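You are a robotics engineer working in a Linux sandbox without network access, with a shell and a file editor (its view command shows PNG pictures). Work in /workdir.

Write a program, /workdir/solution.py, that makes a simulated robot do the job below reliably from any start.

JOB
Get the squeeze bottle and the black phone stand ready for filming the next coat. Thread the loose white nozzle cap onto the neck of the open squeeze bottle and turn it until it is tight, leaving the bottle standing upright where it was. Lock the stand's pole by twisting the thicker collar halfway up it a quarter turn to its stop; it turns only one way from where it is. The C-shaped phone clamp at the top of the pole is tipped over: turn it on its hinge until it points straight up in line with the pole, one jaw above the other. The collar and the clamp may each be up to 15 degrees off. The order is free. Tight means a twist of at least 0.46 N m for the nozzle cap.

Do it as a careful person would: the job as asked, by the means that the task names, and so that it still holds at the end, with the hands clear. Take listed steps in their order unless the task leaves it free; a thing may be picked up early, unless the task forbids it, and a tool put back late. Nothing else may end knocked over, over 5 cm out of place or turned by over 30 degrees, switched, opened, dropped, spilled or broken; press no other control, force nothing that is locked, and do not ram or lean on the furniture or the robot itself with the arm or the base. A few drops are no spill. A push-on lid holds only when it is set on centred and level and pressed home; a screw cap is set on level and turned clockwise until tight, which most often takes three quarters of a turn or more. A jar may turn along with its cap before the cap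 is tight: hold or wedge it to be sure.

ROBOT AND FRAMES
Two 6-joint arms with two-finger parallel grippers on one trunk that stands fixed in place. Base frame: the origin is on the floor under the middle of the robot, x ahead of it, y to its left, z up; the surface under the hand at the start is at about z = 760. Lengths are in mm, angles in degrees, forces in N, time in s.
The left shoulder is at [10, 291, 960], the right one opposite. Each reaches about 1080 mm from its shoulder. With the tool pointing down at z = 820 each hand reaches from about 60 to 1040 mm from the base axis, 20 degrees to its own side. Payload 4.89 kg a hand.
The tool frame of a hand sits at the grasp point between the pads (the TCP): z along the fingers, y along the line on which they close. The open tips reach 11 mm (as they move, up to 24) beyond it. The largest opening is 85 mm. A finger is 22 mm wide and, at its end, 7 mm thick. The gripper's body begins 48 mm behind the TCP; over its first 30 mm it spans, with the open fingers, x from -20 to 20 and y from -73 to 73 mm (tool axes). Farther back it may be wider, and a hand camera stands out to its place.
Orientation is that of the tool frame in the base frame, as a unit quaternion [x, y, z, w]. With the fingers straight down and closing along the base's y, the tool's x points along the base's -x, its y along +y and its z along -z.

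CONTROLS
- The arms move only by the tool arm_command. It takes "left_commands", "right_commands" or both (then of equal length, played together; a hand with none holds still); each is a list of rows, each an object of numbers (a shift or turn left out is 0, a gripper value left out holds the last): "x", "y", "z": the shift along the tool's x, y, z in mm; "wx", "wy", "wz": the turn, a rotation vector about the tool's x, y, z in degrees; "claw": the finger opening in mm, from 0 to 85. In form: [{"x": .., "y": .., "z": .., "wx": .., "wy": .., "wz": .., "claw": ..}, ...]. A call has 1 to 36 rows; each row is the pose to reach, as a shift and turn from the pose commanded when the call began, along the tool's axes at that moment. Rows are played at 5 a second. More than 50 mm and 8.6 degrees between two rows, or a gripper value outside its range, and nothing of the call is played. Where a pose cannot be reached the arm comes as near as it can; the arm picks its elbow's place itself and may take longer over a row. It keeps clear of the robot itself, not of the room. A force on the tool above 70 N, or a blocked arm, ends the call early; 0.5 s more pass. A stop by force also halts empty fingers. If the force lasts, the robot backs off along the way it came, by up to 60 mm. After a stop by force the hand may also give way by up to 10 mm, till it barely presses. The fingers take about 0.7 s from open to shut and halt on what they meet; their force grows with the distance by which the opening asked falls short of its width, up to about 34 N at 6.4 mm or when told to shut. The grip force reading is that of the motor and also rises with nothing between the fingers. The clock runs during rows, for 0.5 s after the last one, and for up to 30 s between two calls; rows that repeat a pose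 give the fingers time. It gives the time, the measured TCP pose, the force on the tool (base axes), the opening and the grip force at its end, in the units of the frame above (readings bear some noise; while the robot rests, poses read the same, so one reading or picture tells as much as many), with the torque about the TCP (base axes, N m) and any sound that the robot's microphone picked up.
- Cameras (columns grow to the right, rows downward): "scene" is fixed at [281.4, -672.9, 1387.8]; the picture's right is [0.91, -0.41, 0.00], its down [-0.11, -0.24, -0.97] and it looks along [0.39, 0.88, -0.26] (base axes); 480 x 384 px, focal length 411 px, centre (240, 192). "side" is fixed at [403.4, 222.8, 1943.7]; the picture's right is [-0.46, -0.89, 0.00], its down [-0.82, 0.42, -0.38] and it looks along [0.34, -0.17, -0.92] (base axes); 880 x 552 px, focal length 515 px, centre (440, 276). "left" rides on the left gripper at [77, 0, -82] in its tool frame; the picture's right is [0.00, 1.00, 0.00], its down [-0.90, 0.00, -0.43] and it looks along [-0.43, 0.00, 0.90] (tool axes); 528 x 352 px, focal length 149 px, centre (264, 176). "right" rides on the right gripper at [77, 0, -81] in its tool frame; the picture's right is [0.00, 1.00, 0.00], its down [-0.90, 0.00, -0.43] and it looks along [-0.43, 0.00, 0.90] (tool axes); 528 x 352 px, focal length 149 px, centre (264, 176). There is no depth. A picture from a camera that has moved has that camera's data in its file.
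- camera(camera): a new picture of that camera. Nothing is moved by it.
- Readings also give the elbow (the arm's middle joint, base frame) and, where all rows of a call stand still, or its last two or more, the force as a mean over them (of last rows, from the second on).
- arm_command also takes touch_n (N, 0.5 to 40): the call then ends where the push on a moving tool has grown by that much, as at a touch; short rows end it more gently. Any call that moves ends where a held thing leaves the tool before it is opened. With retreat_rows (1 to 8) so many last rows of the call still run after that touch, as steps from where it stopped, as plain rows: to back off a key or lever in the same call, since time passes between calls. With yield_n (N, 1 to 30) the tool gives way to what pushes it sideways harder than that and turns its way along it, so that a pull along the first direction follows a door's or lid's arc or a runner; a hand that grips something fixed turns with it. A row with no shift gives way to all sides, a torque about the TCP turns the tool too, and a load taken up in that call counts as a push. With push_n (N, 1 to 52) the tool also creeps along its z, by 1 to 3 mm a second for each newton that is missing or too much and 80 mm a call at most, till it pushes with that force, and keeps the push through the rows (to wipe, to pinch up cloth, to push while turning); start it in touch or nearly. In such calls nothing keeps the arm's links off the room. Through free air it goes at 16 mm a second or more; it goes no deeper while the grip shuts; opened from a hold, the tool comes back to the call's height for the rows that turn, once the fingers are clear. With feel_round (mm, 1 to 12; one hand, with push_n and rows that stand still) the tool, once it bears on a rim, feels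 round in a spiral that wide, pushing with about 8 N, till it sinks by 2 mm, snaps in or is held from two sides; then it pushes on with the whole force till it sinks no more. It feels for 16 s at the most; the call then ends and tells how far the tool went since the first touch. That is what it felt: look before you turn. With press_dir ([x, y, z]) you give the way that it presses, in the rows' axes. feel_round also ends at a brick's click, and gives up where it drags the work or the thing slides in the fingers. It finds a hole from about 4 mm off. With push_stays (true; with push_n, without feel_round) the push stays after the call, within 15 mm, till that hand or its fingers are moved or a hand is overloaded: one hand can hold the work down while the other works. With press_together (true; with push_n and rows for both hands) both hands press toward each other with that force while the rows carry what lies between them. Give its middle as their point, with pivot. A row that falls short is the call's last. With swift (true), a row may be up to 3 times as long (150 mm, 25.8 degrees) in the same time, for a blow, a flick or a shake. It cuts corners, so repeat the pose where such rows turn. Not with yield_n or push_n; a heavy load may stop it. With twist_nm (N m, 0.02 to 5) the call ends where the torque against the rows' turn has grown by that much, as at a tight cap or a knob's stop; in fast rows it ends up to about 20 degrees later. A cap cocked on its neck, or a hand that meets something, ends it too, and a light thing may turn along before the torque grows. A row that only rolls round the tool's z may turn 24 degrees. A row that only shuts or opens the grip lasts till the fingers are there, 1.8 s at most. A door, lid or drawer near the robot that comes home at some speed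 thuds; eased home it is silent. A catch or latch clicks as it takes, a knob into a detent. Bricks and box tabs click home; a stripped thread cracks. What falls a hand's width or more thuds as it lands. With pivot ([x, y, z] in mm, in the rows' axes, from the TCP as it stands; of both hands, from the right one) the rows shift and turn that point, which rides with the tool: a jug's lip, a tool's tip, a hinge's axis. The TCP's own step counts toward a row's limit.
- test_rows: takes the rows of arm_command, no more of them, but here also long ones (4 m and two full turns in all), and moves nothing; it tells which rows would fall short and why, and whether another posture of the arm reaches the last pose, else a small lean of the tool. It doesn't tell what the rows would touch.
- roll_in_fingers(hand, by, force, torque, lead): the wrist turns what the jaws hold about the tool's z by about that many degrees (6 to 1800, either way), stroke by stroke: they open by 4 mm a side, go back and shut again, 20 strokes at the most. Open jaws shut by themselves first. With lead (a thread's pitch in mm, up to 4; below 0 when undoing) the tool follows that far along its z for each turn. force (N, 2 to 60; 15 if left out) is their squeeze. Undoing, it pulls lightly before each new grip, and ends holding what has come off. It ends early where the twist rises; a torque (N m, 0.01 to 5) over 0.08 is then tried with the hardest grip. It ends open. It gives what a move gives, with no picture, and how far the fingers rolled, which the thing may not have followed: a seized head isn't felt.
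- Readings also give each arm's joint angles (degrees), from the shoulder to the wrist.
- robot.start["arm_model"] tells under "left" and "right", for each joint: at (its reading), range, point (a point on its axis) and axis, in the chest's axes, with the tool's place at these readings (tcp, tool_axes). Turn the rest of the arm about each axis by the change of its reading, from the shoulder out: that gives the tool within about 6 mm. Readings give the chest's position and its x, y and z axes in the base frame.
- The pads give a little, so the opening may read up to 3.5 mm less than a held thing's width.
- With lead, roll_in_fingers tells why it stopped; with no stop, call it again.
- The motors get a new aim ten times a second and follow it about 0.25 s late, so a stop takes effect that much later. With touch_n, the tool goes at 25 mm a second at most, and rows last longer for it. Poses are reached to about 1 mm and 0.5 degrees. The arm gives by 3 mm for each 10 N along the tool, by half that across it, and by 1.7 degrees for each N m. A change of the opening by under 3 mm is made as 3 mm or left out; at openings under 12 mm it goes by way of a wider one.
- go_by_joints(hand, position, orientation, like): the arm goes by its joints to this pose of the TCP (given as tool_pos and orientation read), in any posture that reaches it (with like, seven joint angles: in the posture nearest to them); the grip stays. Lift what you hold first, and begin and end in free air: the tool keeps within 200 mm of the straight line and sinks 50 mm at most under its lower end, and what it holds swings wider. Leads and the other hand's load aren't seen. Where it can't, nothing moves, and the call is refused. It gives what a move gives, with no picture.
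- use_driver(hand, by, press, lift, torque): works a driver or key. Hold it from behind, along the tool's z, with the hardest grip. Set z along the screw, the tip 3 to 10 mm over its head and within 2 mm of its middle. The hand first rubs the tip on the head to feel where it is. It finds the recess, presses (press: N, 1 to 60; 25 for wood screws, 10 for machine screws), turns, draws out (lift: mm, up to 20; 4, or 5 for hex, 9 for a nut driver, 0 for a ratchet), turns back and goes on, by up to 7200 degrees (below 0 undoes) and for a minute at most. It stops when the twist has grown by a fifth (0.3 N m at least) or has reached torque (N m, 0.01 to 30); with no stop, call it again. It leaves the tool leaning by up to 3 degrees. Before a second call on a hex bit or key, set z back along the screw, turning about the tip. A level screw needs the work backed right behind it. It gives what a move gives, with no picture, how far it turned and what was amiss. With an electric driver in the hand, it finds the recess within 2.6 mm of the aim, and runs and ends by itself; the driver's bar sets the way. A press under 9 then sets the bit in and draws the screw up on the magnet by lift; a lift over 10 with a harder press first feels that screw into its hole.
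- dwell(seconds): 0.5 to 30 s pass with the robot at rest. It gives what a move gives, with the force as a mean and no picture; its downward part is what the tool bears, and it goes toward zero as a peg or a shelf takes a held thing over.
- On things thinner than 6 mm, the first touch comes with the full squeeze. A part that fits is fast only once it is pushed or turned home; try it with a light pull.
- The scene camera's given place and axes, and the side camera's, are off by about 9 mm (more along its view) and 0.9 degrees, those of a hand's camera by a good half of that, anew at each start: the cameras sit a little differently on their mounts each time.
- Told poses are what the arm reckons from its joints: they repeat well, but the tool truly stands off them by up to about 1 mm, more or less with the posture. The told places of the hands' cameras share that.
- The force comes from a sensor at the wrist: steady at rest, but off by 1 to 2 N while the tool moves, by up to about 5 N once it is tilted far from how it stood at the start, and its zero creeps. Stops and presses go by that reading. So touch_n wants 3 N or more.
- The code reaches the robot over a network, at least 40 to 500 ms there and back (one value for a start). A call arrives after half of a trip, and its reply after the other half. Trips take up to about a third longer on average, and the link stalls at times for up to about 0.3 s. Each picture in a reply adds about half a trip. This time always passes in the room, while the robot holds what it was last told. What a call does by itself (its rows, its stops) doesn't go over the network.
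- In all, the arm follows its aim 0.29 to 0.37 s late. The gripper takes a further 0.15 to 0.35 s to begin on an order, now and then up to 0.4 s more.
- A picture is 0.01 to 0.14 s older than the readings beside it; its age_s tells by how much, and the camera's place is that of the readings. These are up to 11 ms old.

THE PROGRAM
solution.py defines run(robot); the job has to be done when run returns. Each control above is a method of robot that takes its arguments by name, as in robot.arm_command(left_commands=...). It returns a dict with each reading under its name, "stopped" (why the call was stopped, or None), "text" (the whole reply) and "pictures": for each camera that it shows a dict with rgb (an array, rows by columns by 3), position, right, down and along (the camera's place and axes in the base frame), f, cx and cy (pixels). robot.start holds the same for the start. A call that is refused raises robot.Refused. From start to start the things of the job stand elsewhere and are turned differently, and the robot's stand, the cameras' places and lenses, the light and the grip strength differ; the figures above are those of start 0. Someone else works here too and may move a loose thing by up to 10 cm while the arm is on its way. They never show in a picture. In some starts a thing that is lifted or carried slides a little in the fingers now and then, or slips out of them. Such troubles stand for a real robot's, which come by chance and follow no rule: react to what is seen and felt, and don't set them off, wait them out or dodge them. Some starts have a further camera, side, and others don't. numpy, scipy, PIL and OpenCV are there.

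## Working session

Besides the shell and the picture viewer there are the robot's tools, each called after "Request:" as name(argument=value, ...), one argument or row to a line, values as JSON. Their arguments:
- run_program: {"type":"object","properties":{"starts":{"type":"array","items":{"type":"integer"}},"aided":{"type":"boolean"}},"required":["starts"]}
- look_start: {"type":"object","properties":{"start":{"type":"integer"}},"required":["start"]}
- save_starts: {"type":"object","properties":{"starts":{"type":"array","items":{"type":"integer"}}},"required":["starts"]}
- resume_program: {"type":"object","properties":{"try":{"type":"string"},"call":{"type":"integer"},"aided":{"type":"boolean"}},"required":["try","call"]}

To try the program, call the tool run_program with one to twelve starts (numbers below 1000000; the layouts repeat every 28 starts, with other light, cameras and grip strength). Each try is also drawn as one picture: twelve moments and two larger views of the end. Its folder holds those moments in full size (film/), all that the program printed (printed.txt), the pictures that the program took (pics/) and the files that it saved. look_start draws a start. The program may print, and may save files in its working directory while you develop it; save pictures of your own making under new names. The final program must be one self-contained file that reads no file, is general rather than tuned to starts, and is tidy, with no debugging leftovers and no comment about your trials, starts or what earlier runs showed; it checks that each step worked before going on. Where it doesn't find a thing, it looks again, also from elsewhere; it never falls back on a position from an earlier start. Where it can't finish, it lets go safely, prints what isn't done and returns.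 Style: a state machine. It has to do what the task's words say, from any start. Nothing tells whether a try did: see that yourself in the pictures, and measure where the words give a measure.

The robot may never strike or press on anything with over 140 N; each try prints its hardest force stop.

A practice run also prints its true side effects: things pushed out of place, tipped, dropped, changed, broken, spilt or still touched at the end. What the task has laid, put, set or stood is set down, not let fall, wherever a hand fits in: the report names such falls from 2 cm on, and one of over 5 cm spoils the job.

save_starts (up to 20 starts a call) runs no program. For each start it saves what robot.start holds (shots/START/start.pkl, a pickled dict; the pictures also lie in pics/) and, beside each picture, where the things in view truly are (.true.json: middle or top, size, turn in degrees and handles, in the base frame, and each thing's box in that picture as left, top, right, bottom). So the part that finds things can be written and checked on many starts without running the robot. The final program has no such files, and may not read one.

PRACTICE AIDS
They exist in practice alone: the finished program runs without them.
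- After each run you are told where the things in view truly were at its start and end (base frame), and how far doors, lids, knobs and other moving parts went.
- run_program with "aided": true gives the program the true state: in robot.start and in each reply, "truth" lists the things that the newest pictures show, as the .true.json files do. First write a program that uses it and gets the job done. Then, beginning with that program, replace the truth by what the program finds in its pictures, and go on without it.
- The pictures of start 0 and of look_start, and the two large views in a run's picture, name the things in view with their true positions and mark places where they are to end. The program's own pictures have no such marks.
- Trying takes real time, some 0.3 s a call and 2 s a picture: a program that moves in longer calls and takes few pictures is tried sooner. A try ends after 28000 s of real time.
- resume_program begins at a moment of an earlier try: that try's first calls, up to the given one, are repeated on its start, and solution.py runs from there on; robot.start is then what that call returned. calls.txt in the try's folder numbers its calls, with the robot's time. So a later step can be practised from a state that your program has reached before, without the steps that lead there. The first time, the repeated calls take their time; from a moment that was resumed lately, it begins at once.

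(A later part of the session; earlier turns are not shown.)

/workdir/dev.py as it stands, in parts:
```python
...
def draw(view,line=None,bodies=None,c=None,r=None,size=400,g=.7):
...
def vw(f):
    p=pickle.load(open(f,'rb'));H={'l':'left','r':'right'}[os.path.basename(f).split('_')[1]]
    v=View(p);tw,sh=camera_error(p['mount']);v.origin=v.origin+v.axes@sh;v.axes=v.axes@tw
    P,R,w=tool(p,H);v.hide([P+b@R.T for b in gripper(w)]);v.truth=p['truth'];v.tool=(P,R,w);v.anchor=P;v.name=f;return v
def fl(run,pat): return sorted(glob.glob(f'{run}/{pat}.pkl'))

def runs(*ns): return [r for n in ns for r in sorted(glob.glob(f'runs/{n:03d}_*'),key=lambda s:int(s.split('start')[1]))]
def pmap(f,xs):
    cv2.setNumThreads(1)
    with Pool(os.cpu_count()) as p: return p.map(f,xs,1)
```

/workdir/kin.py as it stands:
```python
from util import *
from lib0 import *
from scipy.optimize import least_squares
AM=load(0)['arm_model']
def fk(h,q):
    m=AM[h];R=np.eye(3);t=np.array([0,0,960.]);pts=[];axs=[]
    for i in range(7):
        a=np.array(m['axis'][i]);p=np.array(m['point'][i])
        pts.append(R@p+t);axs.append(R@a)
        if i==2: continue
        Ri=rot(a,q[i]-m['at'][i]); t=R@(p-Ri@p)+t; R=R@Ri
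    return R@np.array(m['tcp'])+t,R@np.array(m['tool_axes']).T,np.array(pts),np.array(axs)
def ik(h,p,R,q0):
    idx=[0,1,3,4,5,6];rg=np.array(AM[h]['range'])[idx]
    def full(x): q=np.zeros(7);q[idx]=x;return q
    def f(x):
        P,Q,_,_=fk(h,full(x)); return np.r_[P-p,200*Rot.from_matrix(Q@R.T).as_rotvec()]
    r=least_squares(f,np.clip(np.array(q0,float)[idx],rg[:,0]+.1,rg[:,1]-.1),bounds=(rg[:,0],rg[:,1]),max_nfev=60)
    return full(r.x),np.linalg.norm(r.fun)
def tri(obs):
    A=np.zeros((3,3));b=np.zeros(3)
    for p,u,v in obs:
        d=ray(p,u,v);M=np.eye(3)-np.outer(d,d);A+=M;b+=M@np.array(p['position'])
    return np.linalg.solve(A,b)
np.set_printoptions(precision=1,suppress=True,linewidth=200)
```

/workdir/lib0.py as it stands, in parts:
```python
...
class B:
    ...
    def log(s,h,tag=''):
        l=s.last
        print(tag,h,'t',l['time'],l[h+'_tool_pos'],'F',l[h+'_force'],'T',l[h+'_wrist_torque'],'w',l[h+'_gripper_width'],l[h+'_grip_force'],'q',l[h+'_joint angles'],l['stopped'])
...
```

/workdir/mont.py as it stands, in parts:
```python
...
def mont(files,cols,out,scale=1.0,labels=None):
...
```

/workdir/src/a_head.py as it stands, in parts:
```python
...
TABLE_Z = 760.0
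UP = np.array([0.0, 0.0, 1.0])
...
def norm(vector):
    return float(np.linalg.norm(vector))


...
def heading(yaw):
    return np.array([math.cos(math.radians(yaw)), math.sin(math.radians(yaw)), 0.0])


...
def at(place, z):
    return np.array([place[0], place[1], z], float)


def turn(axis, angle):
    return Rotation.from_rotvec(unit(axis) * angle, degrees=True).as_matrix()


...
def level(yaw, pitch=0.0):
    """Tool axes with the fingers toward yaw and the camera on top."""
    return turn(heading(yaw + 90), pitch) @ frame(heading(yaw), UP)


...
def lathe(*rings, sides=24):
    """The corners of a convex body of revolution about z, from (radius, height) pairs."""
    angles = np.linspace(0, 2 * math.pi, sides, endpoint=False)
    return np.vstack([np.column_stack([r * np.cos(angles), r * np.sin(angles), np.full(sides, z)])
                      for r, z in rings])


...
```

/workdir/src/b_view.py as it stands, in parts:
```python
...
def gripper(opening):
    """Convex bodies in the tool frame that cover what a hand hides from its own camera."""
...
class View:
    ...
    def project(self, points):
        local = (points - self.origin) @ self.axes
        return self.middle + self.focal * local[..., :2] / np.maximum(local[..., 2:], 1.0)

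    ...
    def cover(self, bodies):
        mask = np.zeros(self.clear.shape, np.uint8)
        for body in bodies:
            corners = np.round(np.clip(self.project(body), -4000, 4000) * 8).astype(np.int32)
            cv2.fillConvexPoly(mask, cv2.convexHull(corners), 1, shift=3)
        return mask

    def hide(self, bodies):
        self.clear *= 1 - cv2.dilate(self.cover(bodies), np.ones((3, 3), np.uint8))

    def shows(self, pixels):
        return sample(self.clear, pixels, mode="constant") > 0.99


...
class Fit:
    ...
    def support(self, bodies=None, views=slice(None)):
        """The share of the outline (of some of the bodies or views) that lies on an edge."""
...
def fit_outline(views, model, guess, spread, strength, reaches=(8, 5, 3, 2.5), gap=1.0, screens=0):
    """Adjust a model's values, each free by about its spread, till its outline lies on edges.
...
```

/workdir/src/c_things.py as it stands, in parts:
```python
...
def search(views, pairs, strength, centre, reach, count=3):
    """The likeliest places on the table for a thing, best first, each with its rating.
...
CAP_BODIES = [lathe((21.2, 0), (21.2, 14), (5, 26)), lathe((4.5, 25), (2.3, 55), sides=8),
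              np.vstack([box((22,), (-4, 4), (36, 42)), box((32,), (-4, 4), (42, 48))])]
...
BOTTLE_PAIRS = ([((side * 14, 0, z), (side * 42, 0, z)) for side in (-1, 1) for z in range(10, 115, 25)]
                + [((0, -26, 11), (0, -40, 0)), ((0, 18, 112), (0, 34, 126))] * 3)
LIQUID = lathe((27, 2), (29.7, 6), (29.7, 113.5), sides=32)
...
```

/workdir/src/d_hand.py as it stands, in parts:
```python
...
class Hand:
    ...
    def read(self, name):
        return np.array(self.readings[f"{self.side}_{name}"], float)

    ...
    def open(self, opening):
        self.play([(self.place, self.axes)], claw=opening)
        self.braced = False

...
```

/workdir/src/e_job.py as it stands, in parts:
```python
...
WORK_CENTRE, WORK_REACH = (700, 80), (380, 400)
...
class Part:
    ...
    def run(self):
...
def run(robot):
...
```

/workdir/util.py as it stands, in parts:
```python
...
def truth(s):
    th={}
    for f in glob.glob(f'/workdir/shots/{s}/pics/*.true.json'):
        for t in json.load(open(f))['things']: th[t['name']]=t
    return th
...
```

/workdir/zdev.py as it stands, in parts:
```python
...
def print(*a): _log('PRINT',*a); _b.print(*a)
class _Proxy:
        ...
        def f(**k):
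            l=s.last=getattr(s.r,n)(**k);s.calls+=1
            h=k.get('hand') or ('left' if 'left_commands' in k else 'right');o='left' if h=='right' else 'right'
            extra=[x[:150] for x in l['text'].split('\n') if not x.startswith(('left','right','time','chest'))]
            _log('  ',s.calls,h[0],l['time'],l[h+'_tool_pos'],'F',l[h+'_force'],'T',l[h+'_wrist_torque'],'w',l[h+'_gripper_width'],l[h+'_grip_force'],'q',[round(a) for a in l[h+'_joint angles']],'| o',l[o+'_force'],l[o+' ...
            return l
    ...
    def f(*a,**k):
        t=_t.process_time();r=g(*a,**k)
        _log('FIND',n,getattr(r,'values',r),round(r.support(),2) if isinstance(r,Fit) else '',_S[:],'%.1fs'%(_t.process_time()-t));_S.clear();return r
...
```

View /workdir/v/a.png

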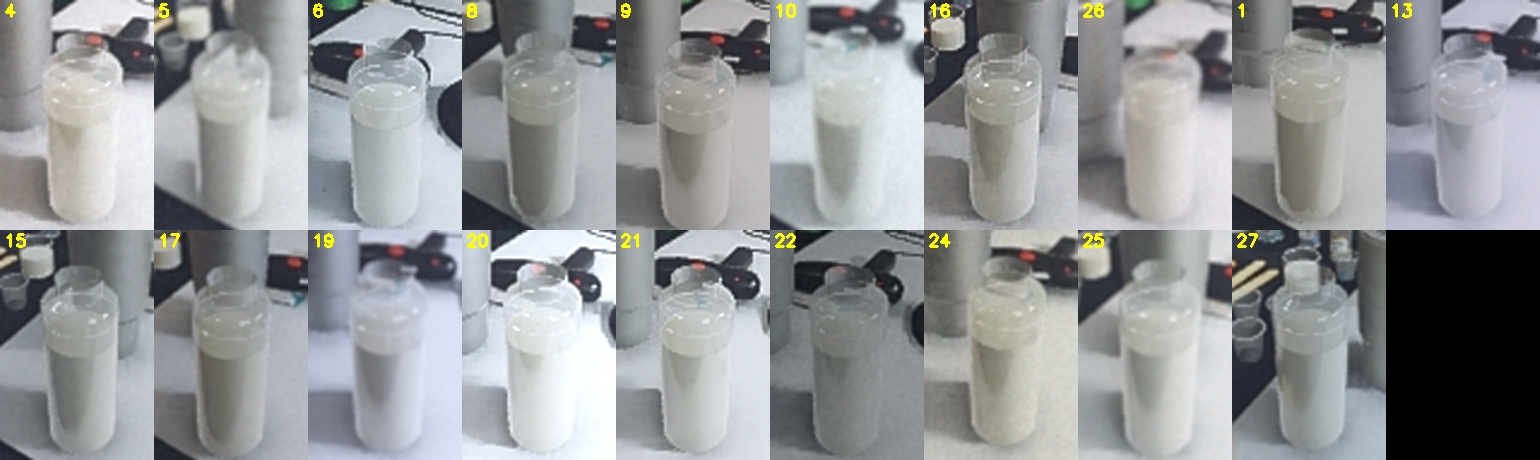

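```bash
cd /workdir && cat > t8.py <<'E'
from dev import *
def fitb(vs,g): return fit_outline(vs, lambda values: [at(values, TABLE_Z) + LIQUID], g[:2],(15, 15), cream_edge, gap=2)
def test(vs,centre,reach):
    c=np.array(vs[0].truth['squeeze bottle']['centre'])
    t=fitb(vs,c);cands=search(vs,BOTTLE_PAIRS,cream_step,centre if centre is not None else c,reach,count=5)
    fs=[fitb(vs,p) for p,_ in cands]
    false=max([f.support() for f in fs if norm(f.values-c[:2])>20]+[0])
    rank=[k for k,f in enumerate(fs) if norm(f.values-c[:2])<8]
    return '%.2f(%s) f%.2f e%.0f r%s'%(t.support(),' '.join('%2.0f'%(100*t.support(views=slice(k,k+1))) for k in range(len(vs))),false,norm(t.values-c[:2]),rank[0] if rank else '-')
def one(run):
    H=fl(run,'*_r_hold_bottle')
    if not H: return run
    r=vw(fl(run,'*_r_find_bottle')[0]);l=vw(fl(run,'*_l_find_cap')[0]);ls=vw(fl(run,'*_l_seat_cap')[0])
    return ' | '.join([run[14:].ljust(2),test([r,l],WORK_CENTRE,WORK_REACH),test([vw(H[-3]),ls],None,140),test([vw(H[-2]),ls],None,140),test([vw(H[-1]),ls],None,140)])
print('\n'.join(pmap(one,runs(12,13))))
E
time python t8.py
```

```text
4  | 0.73(64 84) f0.46 e4 r0 | 0.81(90 68) f0.46 e2 r0 | 0.88(98 69) f0.40 e1 r0 | 0.74(78 69) f0.34 e1 r-
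5  | 0.81(89 76) f0.49 e1 r0 | 0.82(89 72) f0.32 e3 r0 | 0.86(95 70) f0.42 e2 r0 | 0.69(69 69) f0.28 e4 r0
6  | 0.88(92 84) f0.36 e7 r0 | 0.83(90 72) f0.33 e1 r0 | 0.87(97 70) f0.34 e1 r0 | 0.76(87 63) f0.30 e1 r0
8  | 0.94(96 93) f0.33 e2 r0 | 0.87(97 72) f0.40 e2 r0 | 0.88(98 70) f0.41 e2 r0 | 0.78(87 67) f0.28 e2 r-
9  | 0.86(91 79) f0.65 e3 r0 | 0.75(78 71) f0.35 e1 r0 | 0.72(75 66) f0.39 e2 r0 | 0.62(69 52) f0.38 e6 r0
10 | 0.58(59 57) f0.33 e1 r0 | 0.67(68 66) f0.35 e1 r0 | 0.62(61 64) f0.28 e1 r0 | 0.44(49 37) f0.33 e4 r-
16 | 0.88(93 81) f0.58 e3 r0 | 0.93(98 86) f0.41 e2 r0 | 0.96(100 88) f0.51 e1 r0 | 0.83(82 84) f0.33 e1 r0
runs/012_start23
26 | 0.96(95 97) f0.45 e3 r0 | 0.85(92 76) f0.47 e3 r0 | 0.85(86 82) f0.35 e2 r0 | 0.78(75 80) f0.22 e1 r-
runs/012_start27
1  | 0.78(88 67) f0.66 e6 r0 | 0.71(72 71) f0.44 e1 r- | 0.71(76 61) f0.41 e1 r- | 0.65(73 56) f0.33 e2 r-
runs/013_start11
13 | 0.56(91  6) f0.42 e6 r0 | 0.82(95 64) f0.31 e4 r0 | 0.82(93 62) f0.23 e4 r0 | 0.70(71 68) f0.19 e2 r0
15 | 0.91(98 84) f0.51 e3 r0 | 0.81(88 72) f0.38 e1 r0 | 0.88(96 74) f0.43 e2 r0 | 0.77(82 71) f0.32 e4 r0
17 | 0.94(98 90) f0.70 e3 r0 | 0.88(99 74) f0.44 e4 r0 | 0.90(99 74) f0.44 e3 r0 | 0.69(72 65) f0.30 e3 r-
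19 | 0.80(86 73) f0.48 e4 r0 | 0.76(81 69) f0.30 e2 r0 | 0.79(86 67) f0.36 e2 r0 | 0.72(77 66) f0.34 e2 r0
20 | 0.57(55 58) f0.48 e3 r0 | 0.63(65 60) f0.36 e3 r0 | 0.72(80 56) f0.29 e3 r0 | 0.58(52 67) f0.25 e5 r0
21 | 0.73(77 70) f0.70 e1 r0 | 0.78(85 68) f0.34 e2 r0 | 0.81(89 66) f0.36 e1 r0 | 0.65(75 54) f0.37 e2 r-
22 | 0.79(76 82) f0.60 e5 r0 | 0.78(89 64) f0.30 e1 r0 | 0.75(87 53) f0.48 e0 r0 | 0.66(80 48) f0.29 e1 r0
24 | 0.84(88 79) f0.69 e4 r0 | 0.67(68 67) f0.37 e3 r- | 0.74(86 52) f0.37 e2 r- | 0.51(61 42) f0.39 e4 r-
25 | 0.89(95 81) f0.55 e3 r0 | 0.76(85 63) f0.47 e2 r0 | 0.78(86 63) f0.37 e2 r0 | 0.62(68 55) f0.33 e2 r0
27 | 0.91(83 98) f0.64 e5 r0 | 0.79(77 82) f0.39 e1 r0 | 0.85(87 82) f0.47 e1 r0 | 0.77(74 80) f0.36 e1 r0
real	0m8.866s
user	0m15.776s
sys	0m0.629s
```

```bash
cd /workdir && cat > t9.py <<'E'
from dev import *
ims=[];lab=[]
for run in runs(12,13):
    H=fl(run,'*_r_hold_bottle')
    if not H: continue
    out=run[14:].ljust(2)
    for f in (fl(run,'*_l_find_cap')[0],fl(run,'*_l_seat_cap')[0],H[-3]):
        v=vw(f);c=at(v.truth['squeeze bottle']['centre'],760)
        m=v.cover([c+LIQUID]);i=(cv2.erode(m,np.ones((5,5)))>0)&(v.clear>0)
        q=lambda ch:'%3.0f %3.0f %3.0f'%tuple(100*np.percentile(ch[i],[10,50,90]))
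        out+=' | r%s y%s l%s'%(q(v.red),q(v.yellow),q(v.light))
    print(out)
for run,pat in(('013_start13','*_l_find_cap'),('013_start21','*_l_find_cap'),('013_start21','*_r_find_bottle'),('013_start24','*_l_seat_cap')):
    ims.append(vw(fl('runs/'+run,pat)[0]).rgb[:,:,::-1].astype(np.uint8).copy());lab.append(run)
mont(ims,2,'v/a.png',1.2,lab)
E
time python t9.py
```

```text
4  | r -0   1   3 y  2   5   7 l 65  78  86 | r  0   1   3 y  1   4   9 l 68  75  84 | r  0   2   5 y  3   8  13 l 43  63  85
5  | r -1  -0   0 y -0   2   3 l 51  79  91 | r -1   1   2 y  0   3   7 l 71  82  88 | r -1  -1   0 y  2   3   4 l 33  57  88
6  | r -1  -0   0 y  2   3   5 l 63  75  87 | r -1  -0   0 y  1   3   7 l 69  76  84 | r -2  -1   0 y  2   3   5 l 47  69  87
8  | r -1  -0   1 y  3   6   8 l 37  63  81 | r -1   0   1 y  1   5   9 l 65  72  82 | r -1  -0   1 y  4   6   7 l 30  42  76
9  | r -0   0   1 y  3   4   7 l 51  66  84 | r -0   0   1 y  1   5   9 l 64  72  81 | r  0   0   1 y  4   6   8 l 37  60  84
10 | r -1  -0   0 y  1   4   6 l 49  74  87 | r -1  -0   1 y  0   3   8 l 73  80  89 | r -1  -1   1 y  1   4   8 l 44  60  88
16 | r  0   1   3 y  3   5  11 l 47  66  88 | r  0   1   2 y  1   5  10 l 66  73  84 | r -0   1   3 y  4   8  10 l 34  52  81
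26 | r  0   1   1 y  2   5   7 l 64  78  88 | r -0   0   2 y  1   4   8 l 79  87  95 | r  0   1   3 y  3   7  10 l 43  60  82
1  | r -0   1   2 y  2   6   8 l 41  69  85 | r -0   1   2 y  2   5  10 l 64  70  79 | r  0   1   2 y  3   7   9 l 35  53  82
13 | r -1  -1  -0 y -2  -2  -1 l 74  88  93 | r -1   0   1 y  0   2   6 l 75  82  92 | r -1  -1   0 y  2   3   3 l 44  63  85
15 | r -1  -0   0 y  3   5   6 l 48  72  84 | r -1  -0   1 y  1   5   9 l 72  78  88 | r -1  -0   0 y  4   5   7 l 31  48  76
17 | r -1   0   2 y  2   7  10 l 43  70  85 | r -0   0   2 y  1   5  10 l 72  78  88 | r -1   0   3 y  3   8  10 l 32  52  81
19 | r -0   1   3 y  1   3   6 l 46  67  82 | r -1   0   2 y -0   3   8 l 62  69  82 | r -0   1   3 y  2   3   6 l 37  57  87
20 | r -1   0   1 y  1   3   5 l 73  83  92 | r -1   0   1 y  0   2   6 l 74  80  87 | r -0   0   1 y  0   2   5 l 55  74  90
21 | r -0   1   1 y  3   6   8 l 59  72  84 | r -0   0   1 y  1   4   9 l 69  77  86 | r  0   0   1 y  3   6  10 l 47  67  87
22 | r -0   0   0 y  2   3   5 l 65  78  88 | r -1   0   1 y  1   3   7 l 74  80  90 | r -1  -0   1 y  2   4   6 l 49  69  87
24 | r -0   1   2 y  2   4   8 l 50  67  87 | r -1   0   2 y  0   4   9 l 64  72  82 | r -1   0   2 y  3   6   7 l 38  56  84
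25 | r -1  -1  -0 y  1   2   4 l 58  73  90 | r -1   0   1 y -1   1   6 l 75  82  94 | r -2  -1   0 y  3   4   6 l 41  59  83
27 | r -0   1   3 y  3   5   9 l 48  68  82 | r  1   2   4 y  2   6  11 l 65  71  82 | r -0   1   5 y  2   5  11 l 40  60  83
real	0m1.055s
user	0m0.980s
sys	0m0.076s
```

View /workdir/v/a.png

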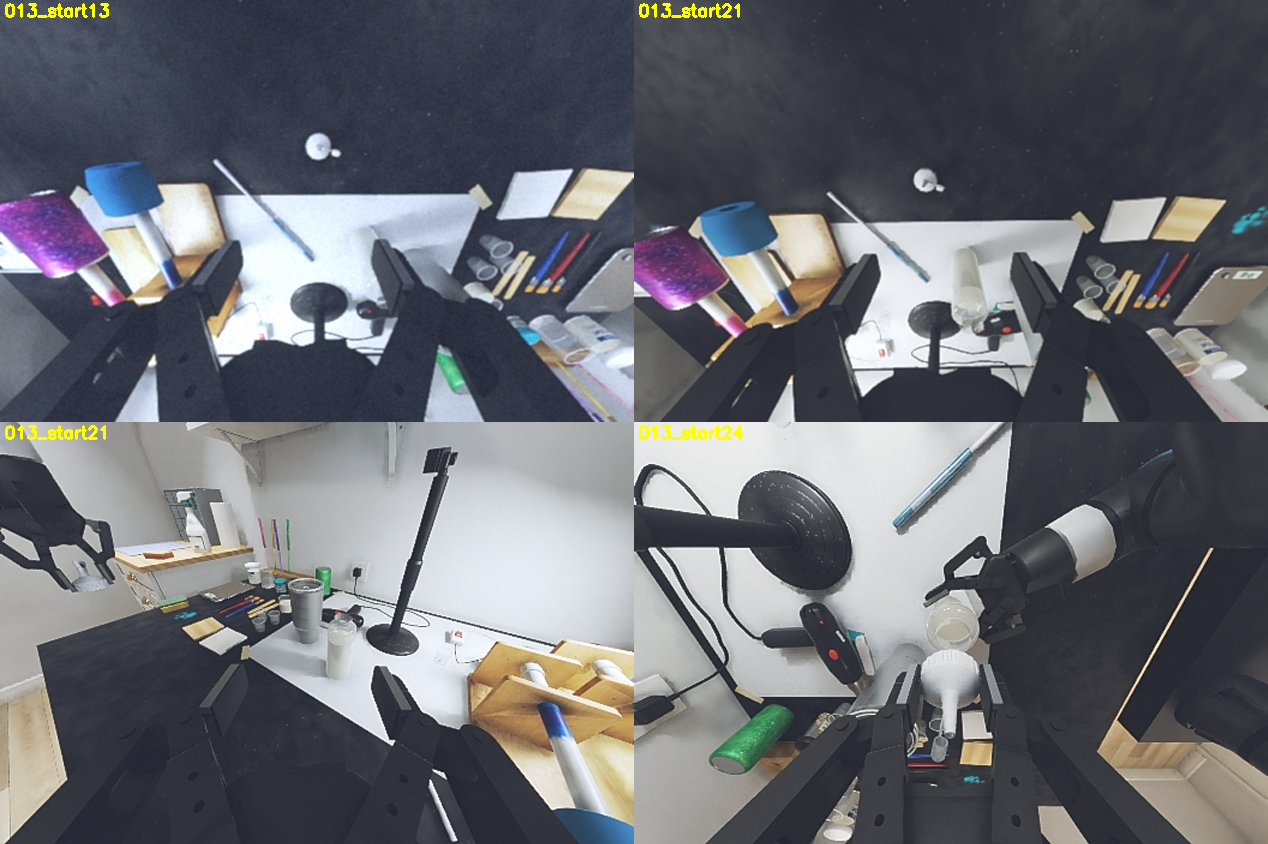

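```bash
cd /workdir && grep -E "PIC .*(cap)" runs/013_start11/log.txt | cut -c1-70; python - <<'E'
from dev import *
F=fl('runs/013_start11','*_l_find_cap')[2:]
print(vw(F[1]).truth['nozzle cap'],vw(F[1]).truth['bottle tip cap'])
mont([vw(f).rgb[:,:,::-1].astype(np.uint8).copy() for f in F],2,'v/a.png',1.1,[f[-18:] for f in F])
E
```

```text
PIC 03_l_find_cap [([450,50,784],-90,0),([606,110,842],43,0)] [([862,5
PIC 04_l_pick_cap [([450,50,784],-90,0),([606,110,842],43,0)] [([862,5
PIC 05_l_pick_cap [([450,50,784],-90,0),([606,110,842],43,0)] [([862,5
PIC 06_l_lift_cap [([451,50,784],-90,0),([606,110,842],43,0)] [([862,5
PIC 07_l_find_cap [([477,53,784],-76,0),([606,110,842],43,0)] [([862,5
PIC 08_l_pick_cap [([477,53,784],-76,0),([606,110,842],43,0)] [([862,5
PIC 09_l_pick_cap [([477,53,784],-76,0),([606,110,842],43,0)] [([862,5
PIC 10_l_lift_cap [([477,53,784],-76,0),([606,110,842],43,0)] [([862,5
PIC 11_l_find_cap [([477,53,784],-76,0),([606,110,842],43,0)] [([862,5
PIC 12_l_find_cap [([399,-26,774],50,118),([606,110,842],43,0)] [([862
PIC 13_l_find_cap [([399,-26,774],50,118),([606,110,842],43,0)] [([862
PIC 14_l_find_cap [([399,-26,774],50,118),([606,110,842],43,0)] [([862
{'name': 'nozzle cap', 'centre': [399.0, -26.0, 774.0], 'size': [42.0, 42.0, 47.0], 'yaw': 50.0, 'tilt': 118, 'foot_top_z': [739.0, 808.0]} {'name': 'bottle tip cap', 'centre': [390.0, -53.0, 768.0], 'handles': [[392.0, -57.0, 765.0]], 'moves': 'turns', 'axis': [-0.37, 0.31, -0.88], 'pivot': [392.0, -32.0, 774.0], 'now': 73.3, 'shut_open': [0.0, 100.0]}
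```

View /workdir/v/a.png

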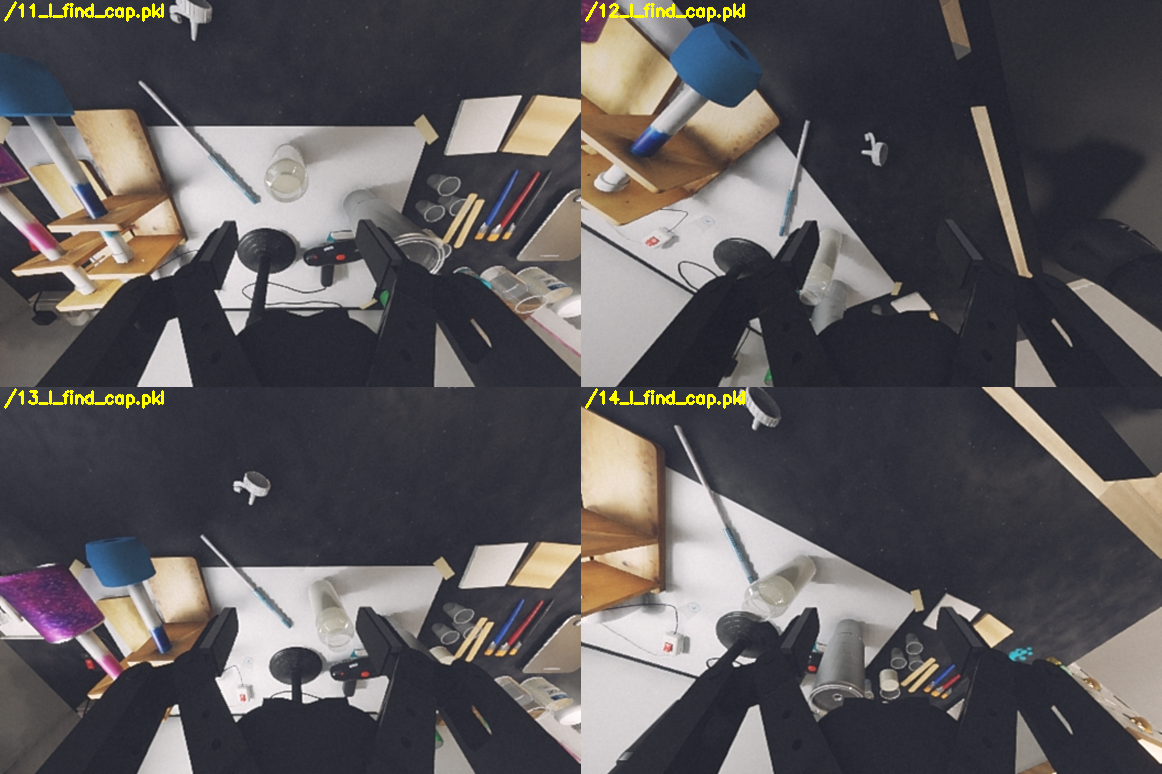

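```bash
cd /workdir && python - <<'E'
from dev import *
ims=[];lab=[]
for run in runs(12,13):
    out=run[14:]
    for f in fl(run,'*_l_lift_cap')[:2]+fl(run,'*_l_seat_cap')[-1:]:
        v=vw(f);P,R,w=v.tool;t=v.truth['nozzle cap']
        out+=' %s t%d'%(np.round((np.array(t['centre'])-P)@R).astype(int),t['tilt'])
    print(out,end=' ; ')
for run in runs(13)[2:7]:
    for f in fl(run,'*_l_seat_cap')[-1:]+fl(run,'*_r_seat_cap')[-1:]:
        v=vw(f);P,R,w=vw(fl(run,'*_l_seat_cap')[-1]).tool
        v.hide([P+b@R.T for b in gripper(w)])
        ims.append(draw(v,bodies=[P-24.5*UP+b@turn(UP,76).T for b in CAP_BODIES],size=300,g=1));lab.append(run[14:])
mont(ims[::2]+ims[1::2],5,'v/a.png',1,lab[::2]*2)
E
grep -h -A9 "r_seat_cap" runs/013_start15/log.txt | cut -c1-420 | tail -8 | sed 's/q \[[^]]*\]//'
```

```text
4 [-1  0  0] t1 [-1  0  1] t0 [-1  0  0] t1 ; 5 [-1  0  1] t0 [0 0 1] t0 [0 0 1] t0 ; 6 [-2  0  1] t0 [-1  0  1] t0 [-3  0 -2] t3 ; 8 [-1  0  0] t0 [-1  0  1] t0 [0 0 1] t0 ; 9 [0 0 0] t0 [1 1 0] t1 [0 0 1] t0 ; 10 [-2  0  1] t0 [-2  0  1] t1 [-2  0  1] t0 ; 16 [0 0 1] t0 [0 0 0] t0 [0 0 0] t0 ; 23 [0 0 1] t0 ; 26 [-1 -1  1] t0 [-1  0  1] t0 [-1  0  1] t1 ; 27 ; 1 [-1  0  1] t0 [-1 -1  1] t0 [-1  0  1] t0 ; 11 [0 0 1] t0 [-1  0  1] t0 ; 13 [-1  1  1] t0 [0 0 1] t0 [-1  1  2] t0 ; 15 [0 0 1] t0 [-1 -1  1] t0 [-1  0  1] t1 ; 17 [-2  0  0] t0 [-2  0  1] t0 [-2  0  0] t0 ; 19 [0 0 1] t0 [0 0 1] t0 [0 0 0] t0 ; 20 [-1  0  1] t1 [-2  0 -1] t2 [-2  1 -1] t2 ; 21 [-1  0  0] t0 [-1  1  0] t0 [0 1 1] t0 ; 22 [-2  0  0] t1 [-2  0  1] t1 [-3  0 -2] t2 ; 24 [-2  0  1] t0 [-2  0  1] t1 [-2  0  1] t1 ; 25 [-1  0  1] t0 [-1  0  1] t1 [-1  0  1] t0 ; 27 [-1  0  0] t0 [-1  0  0] t1 [-1 -1  1] t0 ;    41 l 67.2 [596.9,246.5,948] F [-0.2,0,1.8] T [0.01,0,0.02] w 42.2 37.1  | o [-4.8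,-3.1,-3.7] 0.07 59.9 ["stopped in row 7 (left hand): the force on the tool changed by as much as was asked; the commanded pose now lies on the row's line,as far along as th"]
   42 l 74.0 [594.4,245.4,939.5] F [0.1,0.1,1.2] T [-0.07,-0.02,0.01] w 42.2 37.5  | o [-5.1,-2.7,-3.2] 0.15 59.9 ['the left tool went since the first touch: [-2.2,-1.1,-8.4]','stopped in row 3 (left hand): it sank and bears again,or is held from two sides; the commanded pose is now the measured one']
STATE screw_cap
   43 l 79.4 [595,246.3,937.8] F [-0.8,0.7,3.2] T [0.01,0.01,0.05] w 42.2 37.2  | o [-4,-3.7,-3.6] 0.04 59.9 
STATE screw_cap
STATE regrip_cap
   44 l 80.9 [595,245.9,936.4] F [0.4,-0.2,0] T [0.03,0.07,0.02] w 55.9 0.1  | o [-4.9,-3.5,-2.9] 0.07 59.9 
   45 l 82.7 [595.1,245.7,992] F [0.5,-0.1,0.4] T [0.02,0.07,0] w 55.9 0.0  | o [-4.6,-3,-2.8] 0.08 59.9 
```

View /workdir/v/a.png

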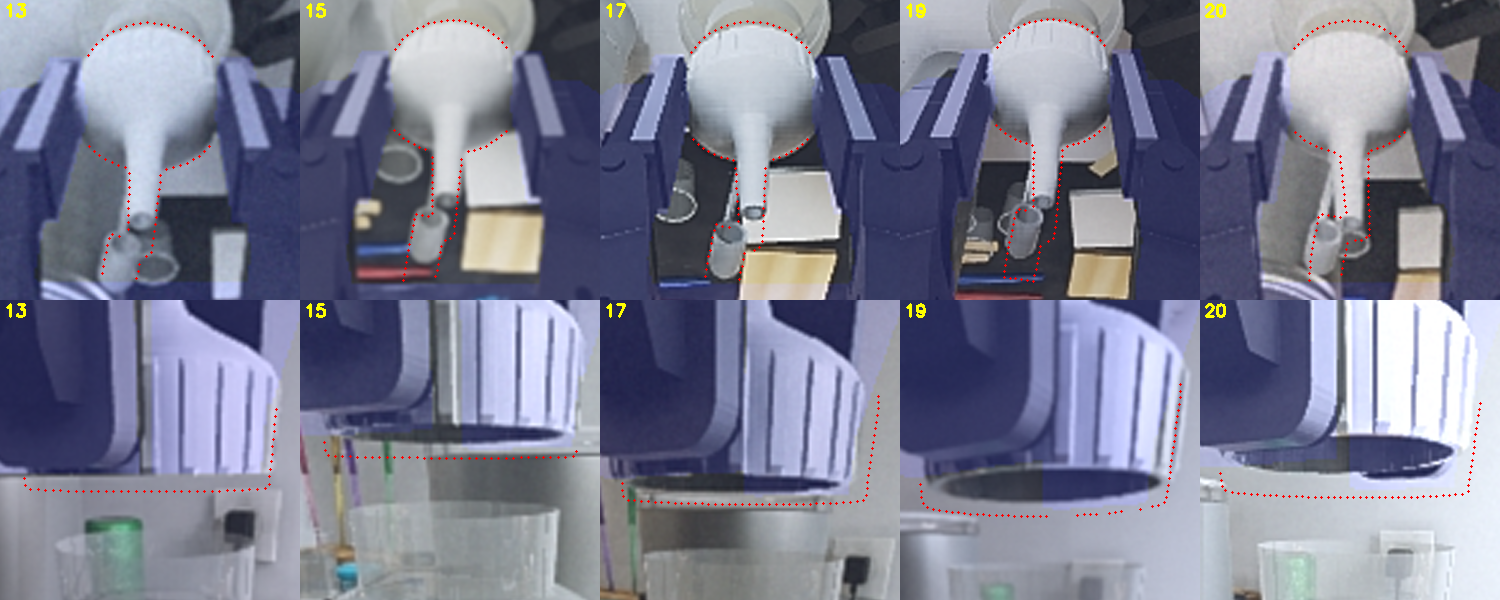

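```bash
cd /workdir && python - <<'E'
from dev import *
import re
for run in runs(12,13):
    L=open(run+'/log.txt').read().split('\n');out=run[14:].ljust(3);on=False
    for l in L:
        if l.startswith('STATE'): on='lock_collar' in l;out+='|' if on else ''
        elif on and ' r ' in l[:10]:
            m=re.search(r'T \[([^]]*)\].*\| o \[[^]]*\] (\S+)',l);out+=' %5.2f(%4.1f)%s'%(float(m[1].split(',')[2]),float(m[2]),'*' if 'stopped' in l else '')
    if '|' in out and run[14:] in('16','4','21','17','22','1','26'): print(out)
from kin import fk,ik
lamp=[np.array([828,-445,1186])+a*np.array([-.99,.1,-.1])+b*np.array([0,-.5,-.86]) for a in np.linspace(-75,75,9) for b in (-55,0,55)]
def clr(p,R):
    q,e=ik('right',np.array(p,float),R,[8,46,0,58,-7,-45,-15]);P,_,pts,axs=fk('right',q)
    seg=[pts[4]+t*(pts[5]-pts[4]) for t in np.linspace(0,1,5)]+[pts[4]+t*(pts[3]-pts[4]) for t in np.linspace(0,1,8)]
    return round(min(norm(a-b) for a in seg for b in lamp)),np.round(q).astype(int).tolist(),np.round(pts[4]).tolist()
c=np.array([862,53,983])
print('touch',clr(c+[4,0,0]-145*level(55,15)[:,2],level(55,15)))
for yaw,d in((55,0),(50,0),(45,0),(55,90),(20,150),(15,150),(15,0),(30,150),(30,90),(40,90)): print(yaw,d,clr(c-d*level(yaw,15)[:,2],level(yaw,15)))
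print('view',clr(c-12*UP-200*heading(50)+150*UP,level(50)),clr(c-12*UP-200*heading(40)+150*UP,level(40)))
print('park',clr((450,-220,1100),level(30)),clr((480,-380,1150),level(10)))
print('look',clr((620,-220,1130),level(45)),clr((560,-100,1020),level(55,10)))
print(sorted([tuple((np.array(truth(s)['squeeze bottle']['centre'])-truth(s)['stand twist clutch']['pivot']+[862,53,0])[:2].astype(int).tolist()) for s in range(28)]))
E
```

```text
4  |  0.23(-0.1)  0.14(-0.1)  0.10( 0.0)  0.18(-0.1)|  0.30( 0.1)  0.15( 0.2)  0.10(-0.2)  0.08( 0.4)|  0.08(-0.1)*
16 | -0.21( 0.1) -0.12(-0.3)  0.43(-0.1)  0.39(-0.3)| -0.11(-0.1) -0.13(-0.2)  0.43(-0.2)  0.45(-0.2)|  0.27(-0.5) -0.16(-0.3)  0.39(-0.2)  0.38(-0.2)|  0.12(-0.0)*
26 | -0.16(-0.3) -0.22(-0.1)  0.10(-0.2)  0.07(-0.2)| -0.07(-0.3) -0.15(-0.2)  0.00(-0.1)  0.04(-0.3)| -0.08(-0.1)*
1  |  0.28(-0.5)  0.21(-0.3)  0.17(-0.3)  0.19(-0.6)|  0.26(-0.2)  0.22(-0.3)  0.11(-0.3)  0.09(-0.4)|  0.12(-0.4)*
17 |  0.11(-0.2)  0.08(-0.2)  0.19(-0.3)  0.25(-0.4)|  0.19(-0.3)  0.12(-0.3)  0.19(-0.2)  0.18(-0.2)|  0.09(-0.2)*
21 |  0.12(-0.2)  0.04(-0.2) -0.03(-0.2)  0.03(-0.5)|  0.20(-0.2)  0.15(-0.2) -0.03(-0.2) -0.11(-0.1)|  0.10(-0.3)*
22 |  0.11(-0.6)  0.02(-0.4)  0.21(-0.4)  0.13(-0.3)|  0.07(-0.4)  0.00(-0.5)  0.16(-0.4)  0.13(-0.5)| -0.04(-0.2)*
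touch (82, [3, 39, 0, 69, -6, -41, -18], [698.0, -378.0, 1175.0])
55 0 (165, [12, 57, 0, 40, -13, -49, -13], [788.0, -255.0, 1140.0])
50 0 (176, [13, 55, 0, 45, -9, -55, -11], [772.0, -242.0, 1141.0])
45 0 (190, [15, 53, 0, 48, -6, -61, -9], [758.0, -227.0, 1141.0])
55 90 (104, [7, 44, 0, 61, -7, -44, -16], [730.0, -331.0, 1162.0])
20 150 (289, [24, 30, 0, 83, 7, -94, 1], [581.0, -182.0, 1181.0])
15 150 (321, [27, 31, 0, 80, 6, -102, 3], [578.0, -146.0, 1181.0])
15 0 (295, [25, 53, 0, 49, -4, -99, 3], [713.0, -112.0, 1142.0])
30 150 (229, [17, 28, 0, 85, 8, -77, -3], [596.0, -250.0, 1181.0])
30 90 (226, [18, 37, 0, 73, 5, -79, -3], [649.0, -220.0, 1165.0])
40 90 (173, [13, 38, 0, 71, 3, -64, -7], [673.0, -270.0, 1165.0])
view (176, [0, 21, 0, 90, 20, -40, 0], [578.0, -412.0, 1221.0]) (222, [7, 16, 0, 96, 22, -57, 0], [538.0, -357.0, 1221.0])
park (519, [-19, -33, 0, 140, 17, -41, 0], [199.0, -461.0, 1200.0]) (513, [-48, -39, 0, 135, 6, -32, 0], [147.0, -507.0, 1250.0])
look (306, [-16, 1, 0, 112, 23, -29, 0], [414.0, -513.0, 1230.0]) (304, [-1, 9, 0, 115, 17, -35, -15], [450.0, -423.0, 1157.0])
[(573, 254), (578, 192), (581, 129), (585, 304), (586, 205), (593, 96), (594, 247), (595, 129), (606, 110), (606, 199), (610, 131), (611, 325), (612, 243), (613, 230), (620, 155), (622, 153), (635, 137), (642, 126), (649, 152), (654, 154), (658, 124), (658, 172), (663, 128), (691, 172), (693, 119), (702, 114), (715, 141), (728, 130)]
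```

```bash
cd /workdir && cat > t7.py <<'E'
from dev import *
ims=[];lab=[]
def bodies(d):
    r,z0,z1,z2,z3,r2=d
    return [lathe((r,z0),(r,z1),(r2,z2)),lathe((4.3,z2-1),(2.3,z3),sides=8)]
for run,sl in (('runs/013_start11',slice(3,None)),('runs/012_start23',slice(1,None))):
    vs=[vw(f) for f in fl(run,'*_l_find_cap')[sl]];t=vs[-1].truth['nozzle cap'];c=np.array(t['centre']);print(t,vs[-1].truth['bottle tip cap'])
    vs=[v for v in vs if v.shows(v.project(c[None]))[0]]
    def model(x):
        A=turn(UP,x[2])@turn((0,1,0),118)
        return [at(x,774)+(b-23.5*UP)@A.T for b in bodies(x[3:])]
    f=max((fit_outline(vs,model,[*c[:2],y,21,0,14,26,48,5],(5,5,20,1,2,3,3,5,1),white_edge,reaches=(4,3,2)) for y in range(0,360,30)),key=Fit.support)
    print(f.values,f.support())
    for o in f.outlines[:3]: ims.append(draw(o.view,o,size=250,g=1));lab.append('')
for run in runs(13)[:5]:
    vs=[vw(f) for f in fl(run,'*_l_pick_cap')[:2]+fl(run,'*_l_lift_cap')[:1]];c=np.array(vs[0].truth['nozzle cap']['centre'])
    f=fit_outline(vs,lambda x:[at(x,760)+b for b in bodies(x[2:])],[*c[:2],21,0,14,26,48,5],(5,5,1,2,3,3,5,1),white_edge,reaches=(4,3,2))
    print(f.values,f.support(),vs[0].truth['bottle tip cap']['handles'])
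    o=f.outlines[1];ims.append(draw(o.view,o,size=250,g=1));lab.append('')
mont(ims,5,'v/a.png',1,lab)
E
python t7.py
```

```text
{'name': 'nozzle cap', 'centre': [399.0, -26.0, 774.0], 'size': [42.0, 42.0, 47.0], 'yaw': 50.0, 'tilt': 118, 'foot_top_z': [739.0, 808.0]} {'name': 'bottle tip cap', 'centre': [390.0, -53.0, 768.0], 'handles': [[392.0, -57.0, 765.0]], 'moves': 'turns', 'axis': [-0.37, 0.31, -0.88], 'pivot': [392.0, -32.0, 774.0], 'now': 73.3, 'shut_open': [0.0, 100.0]}
[398.26 -27.05 328.01  21.42  -0.52  13.49  27.01  48.17   5.08] 0.7081987624136283
{'name': 'nozzle cap', 'centre': [325.0, -159.0, 774.0], 'size': [42.0, 42.0, 47.0], 'yaw': -32.0, 'tilt': 118, 'foot_top_z': [741.0, 806.0]} {'name': 'bottle tip cap', 'centre': [303.0, -140.0, 768.0], 'handles': [[303.0, -136.0, 765.0]], 'moves': 'turns', 'axis': [0.15, 0.46, 0.88], 'pivot': [316.0, -157.0, 774.0], 'now': 73.3, 'shut_open': [0.0, 100.0]}
[ 324.85 -158.75   61.89   21.25    0.64   13.74   25.51   44.24    4.94] 0.7107850705341272
[449.02  49.14  21.     0.62  13.86  25.77  47.9    5.  ] 0.9070173430770875 [[457.0, 78.0, 797.0]]
[450.58  50.12  21.29   0.54  13.15  27.29  48.11   5.  ] 0.9707058721392844 [[457.0, 78.0, 797.0]]
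[452.26  49.92  21.56   1.16  13.24  25.42  48.57   5.  ] 0.9042539400758185 [[457.0, 78.0, 797.0]]
[450.22  49.69  21.46   0.71  13.08  27.82  47.72   5.01] 0.9631478114652572 [[457.0, 78.0, 797.0]]
[448.99  49.06  21.14  -0.6   12.77  26.94  47.68   5.  ] 0.9889506601132729 [[457.0, 78.0, 797.0]]
```

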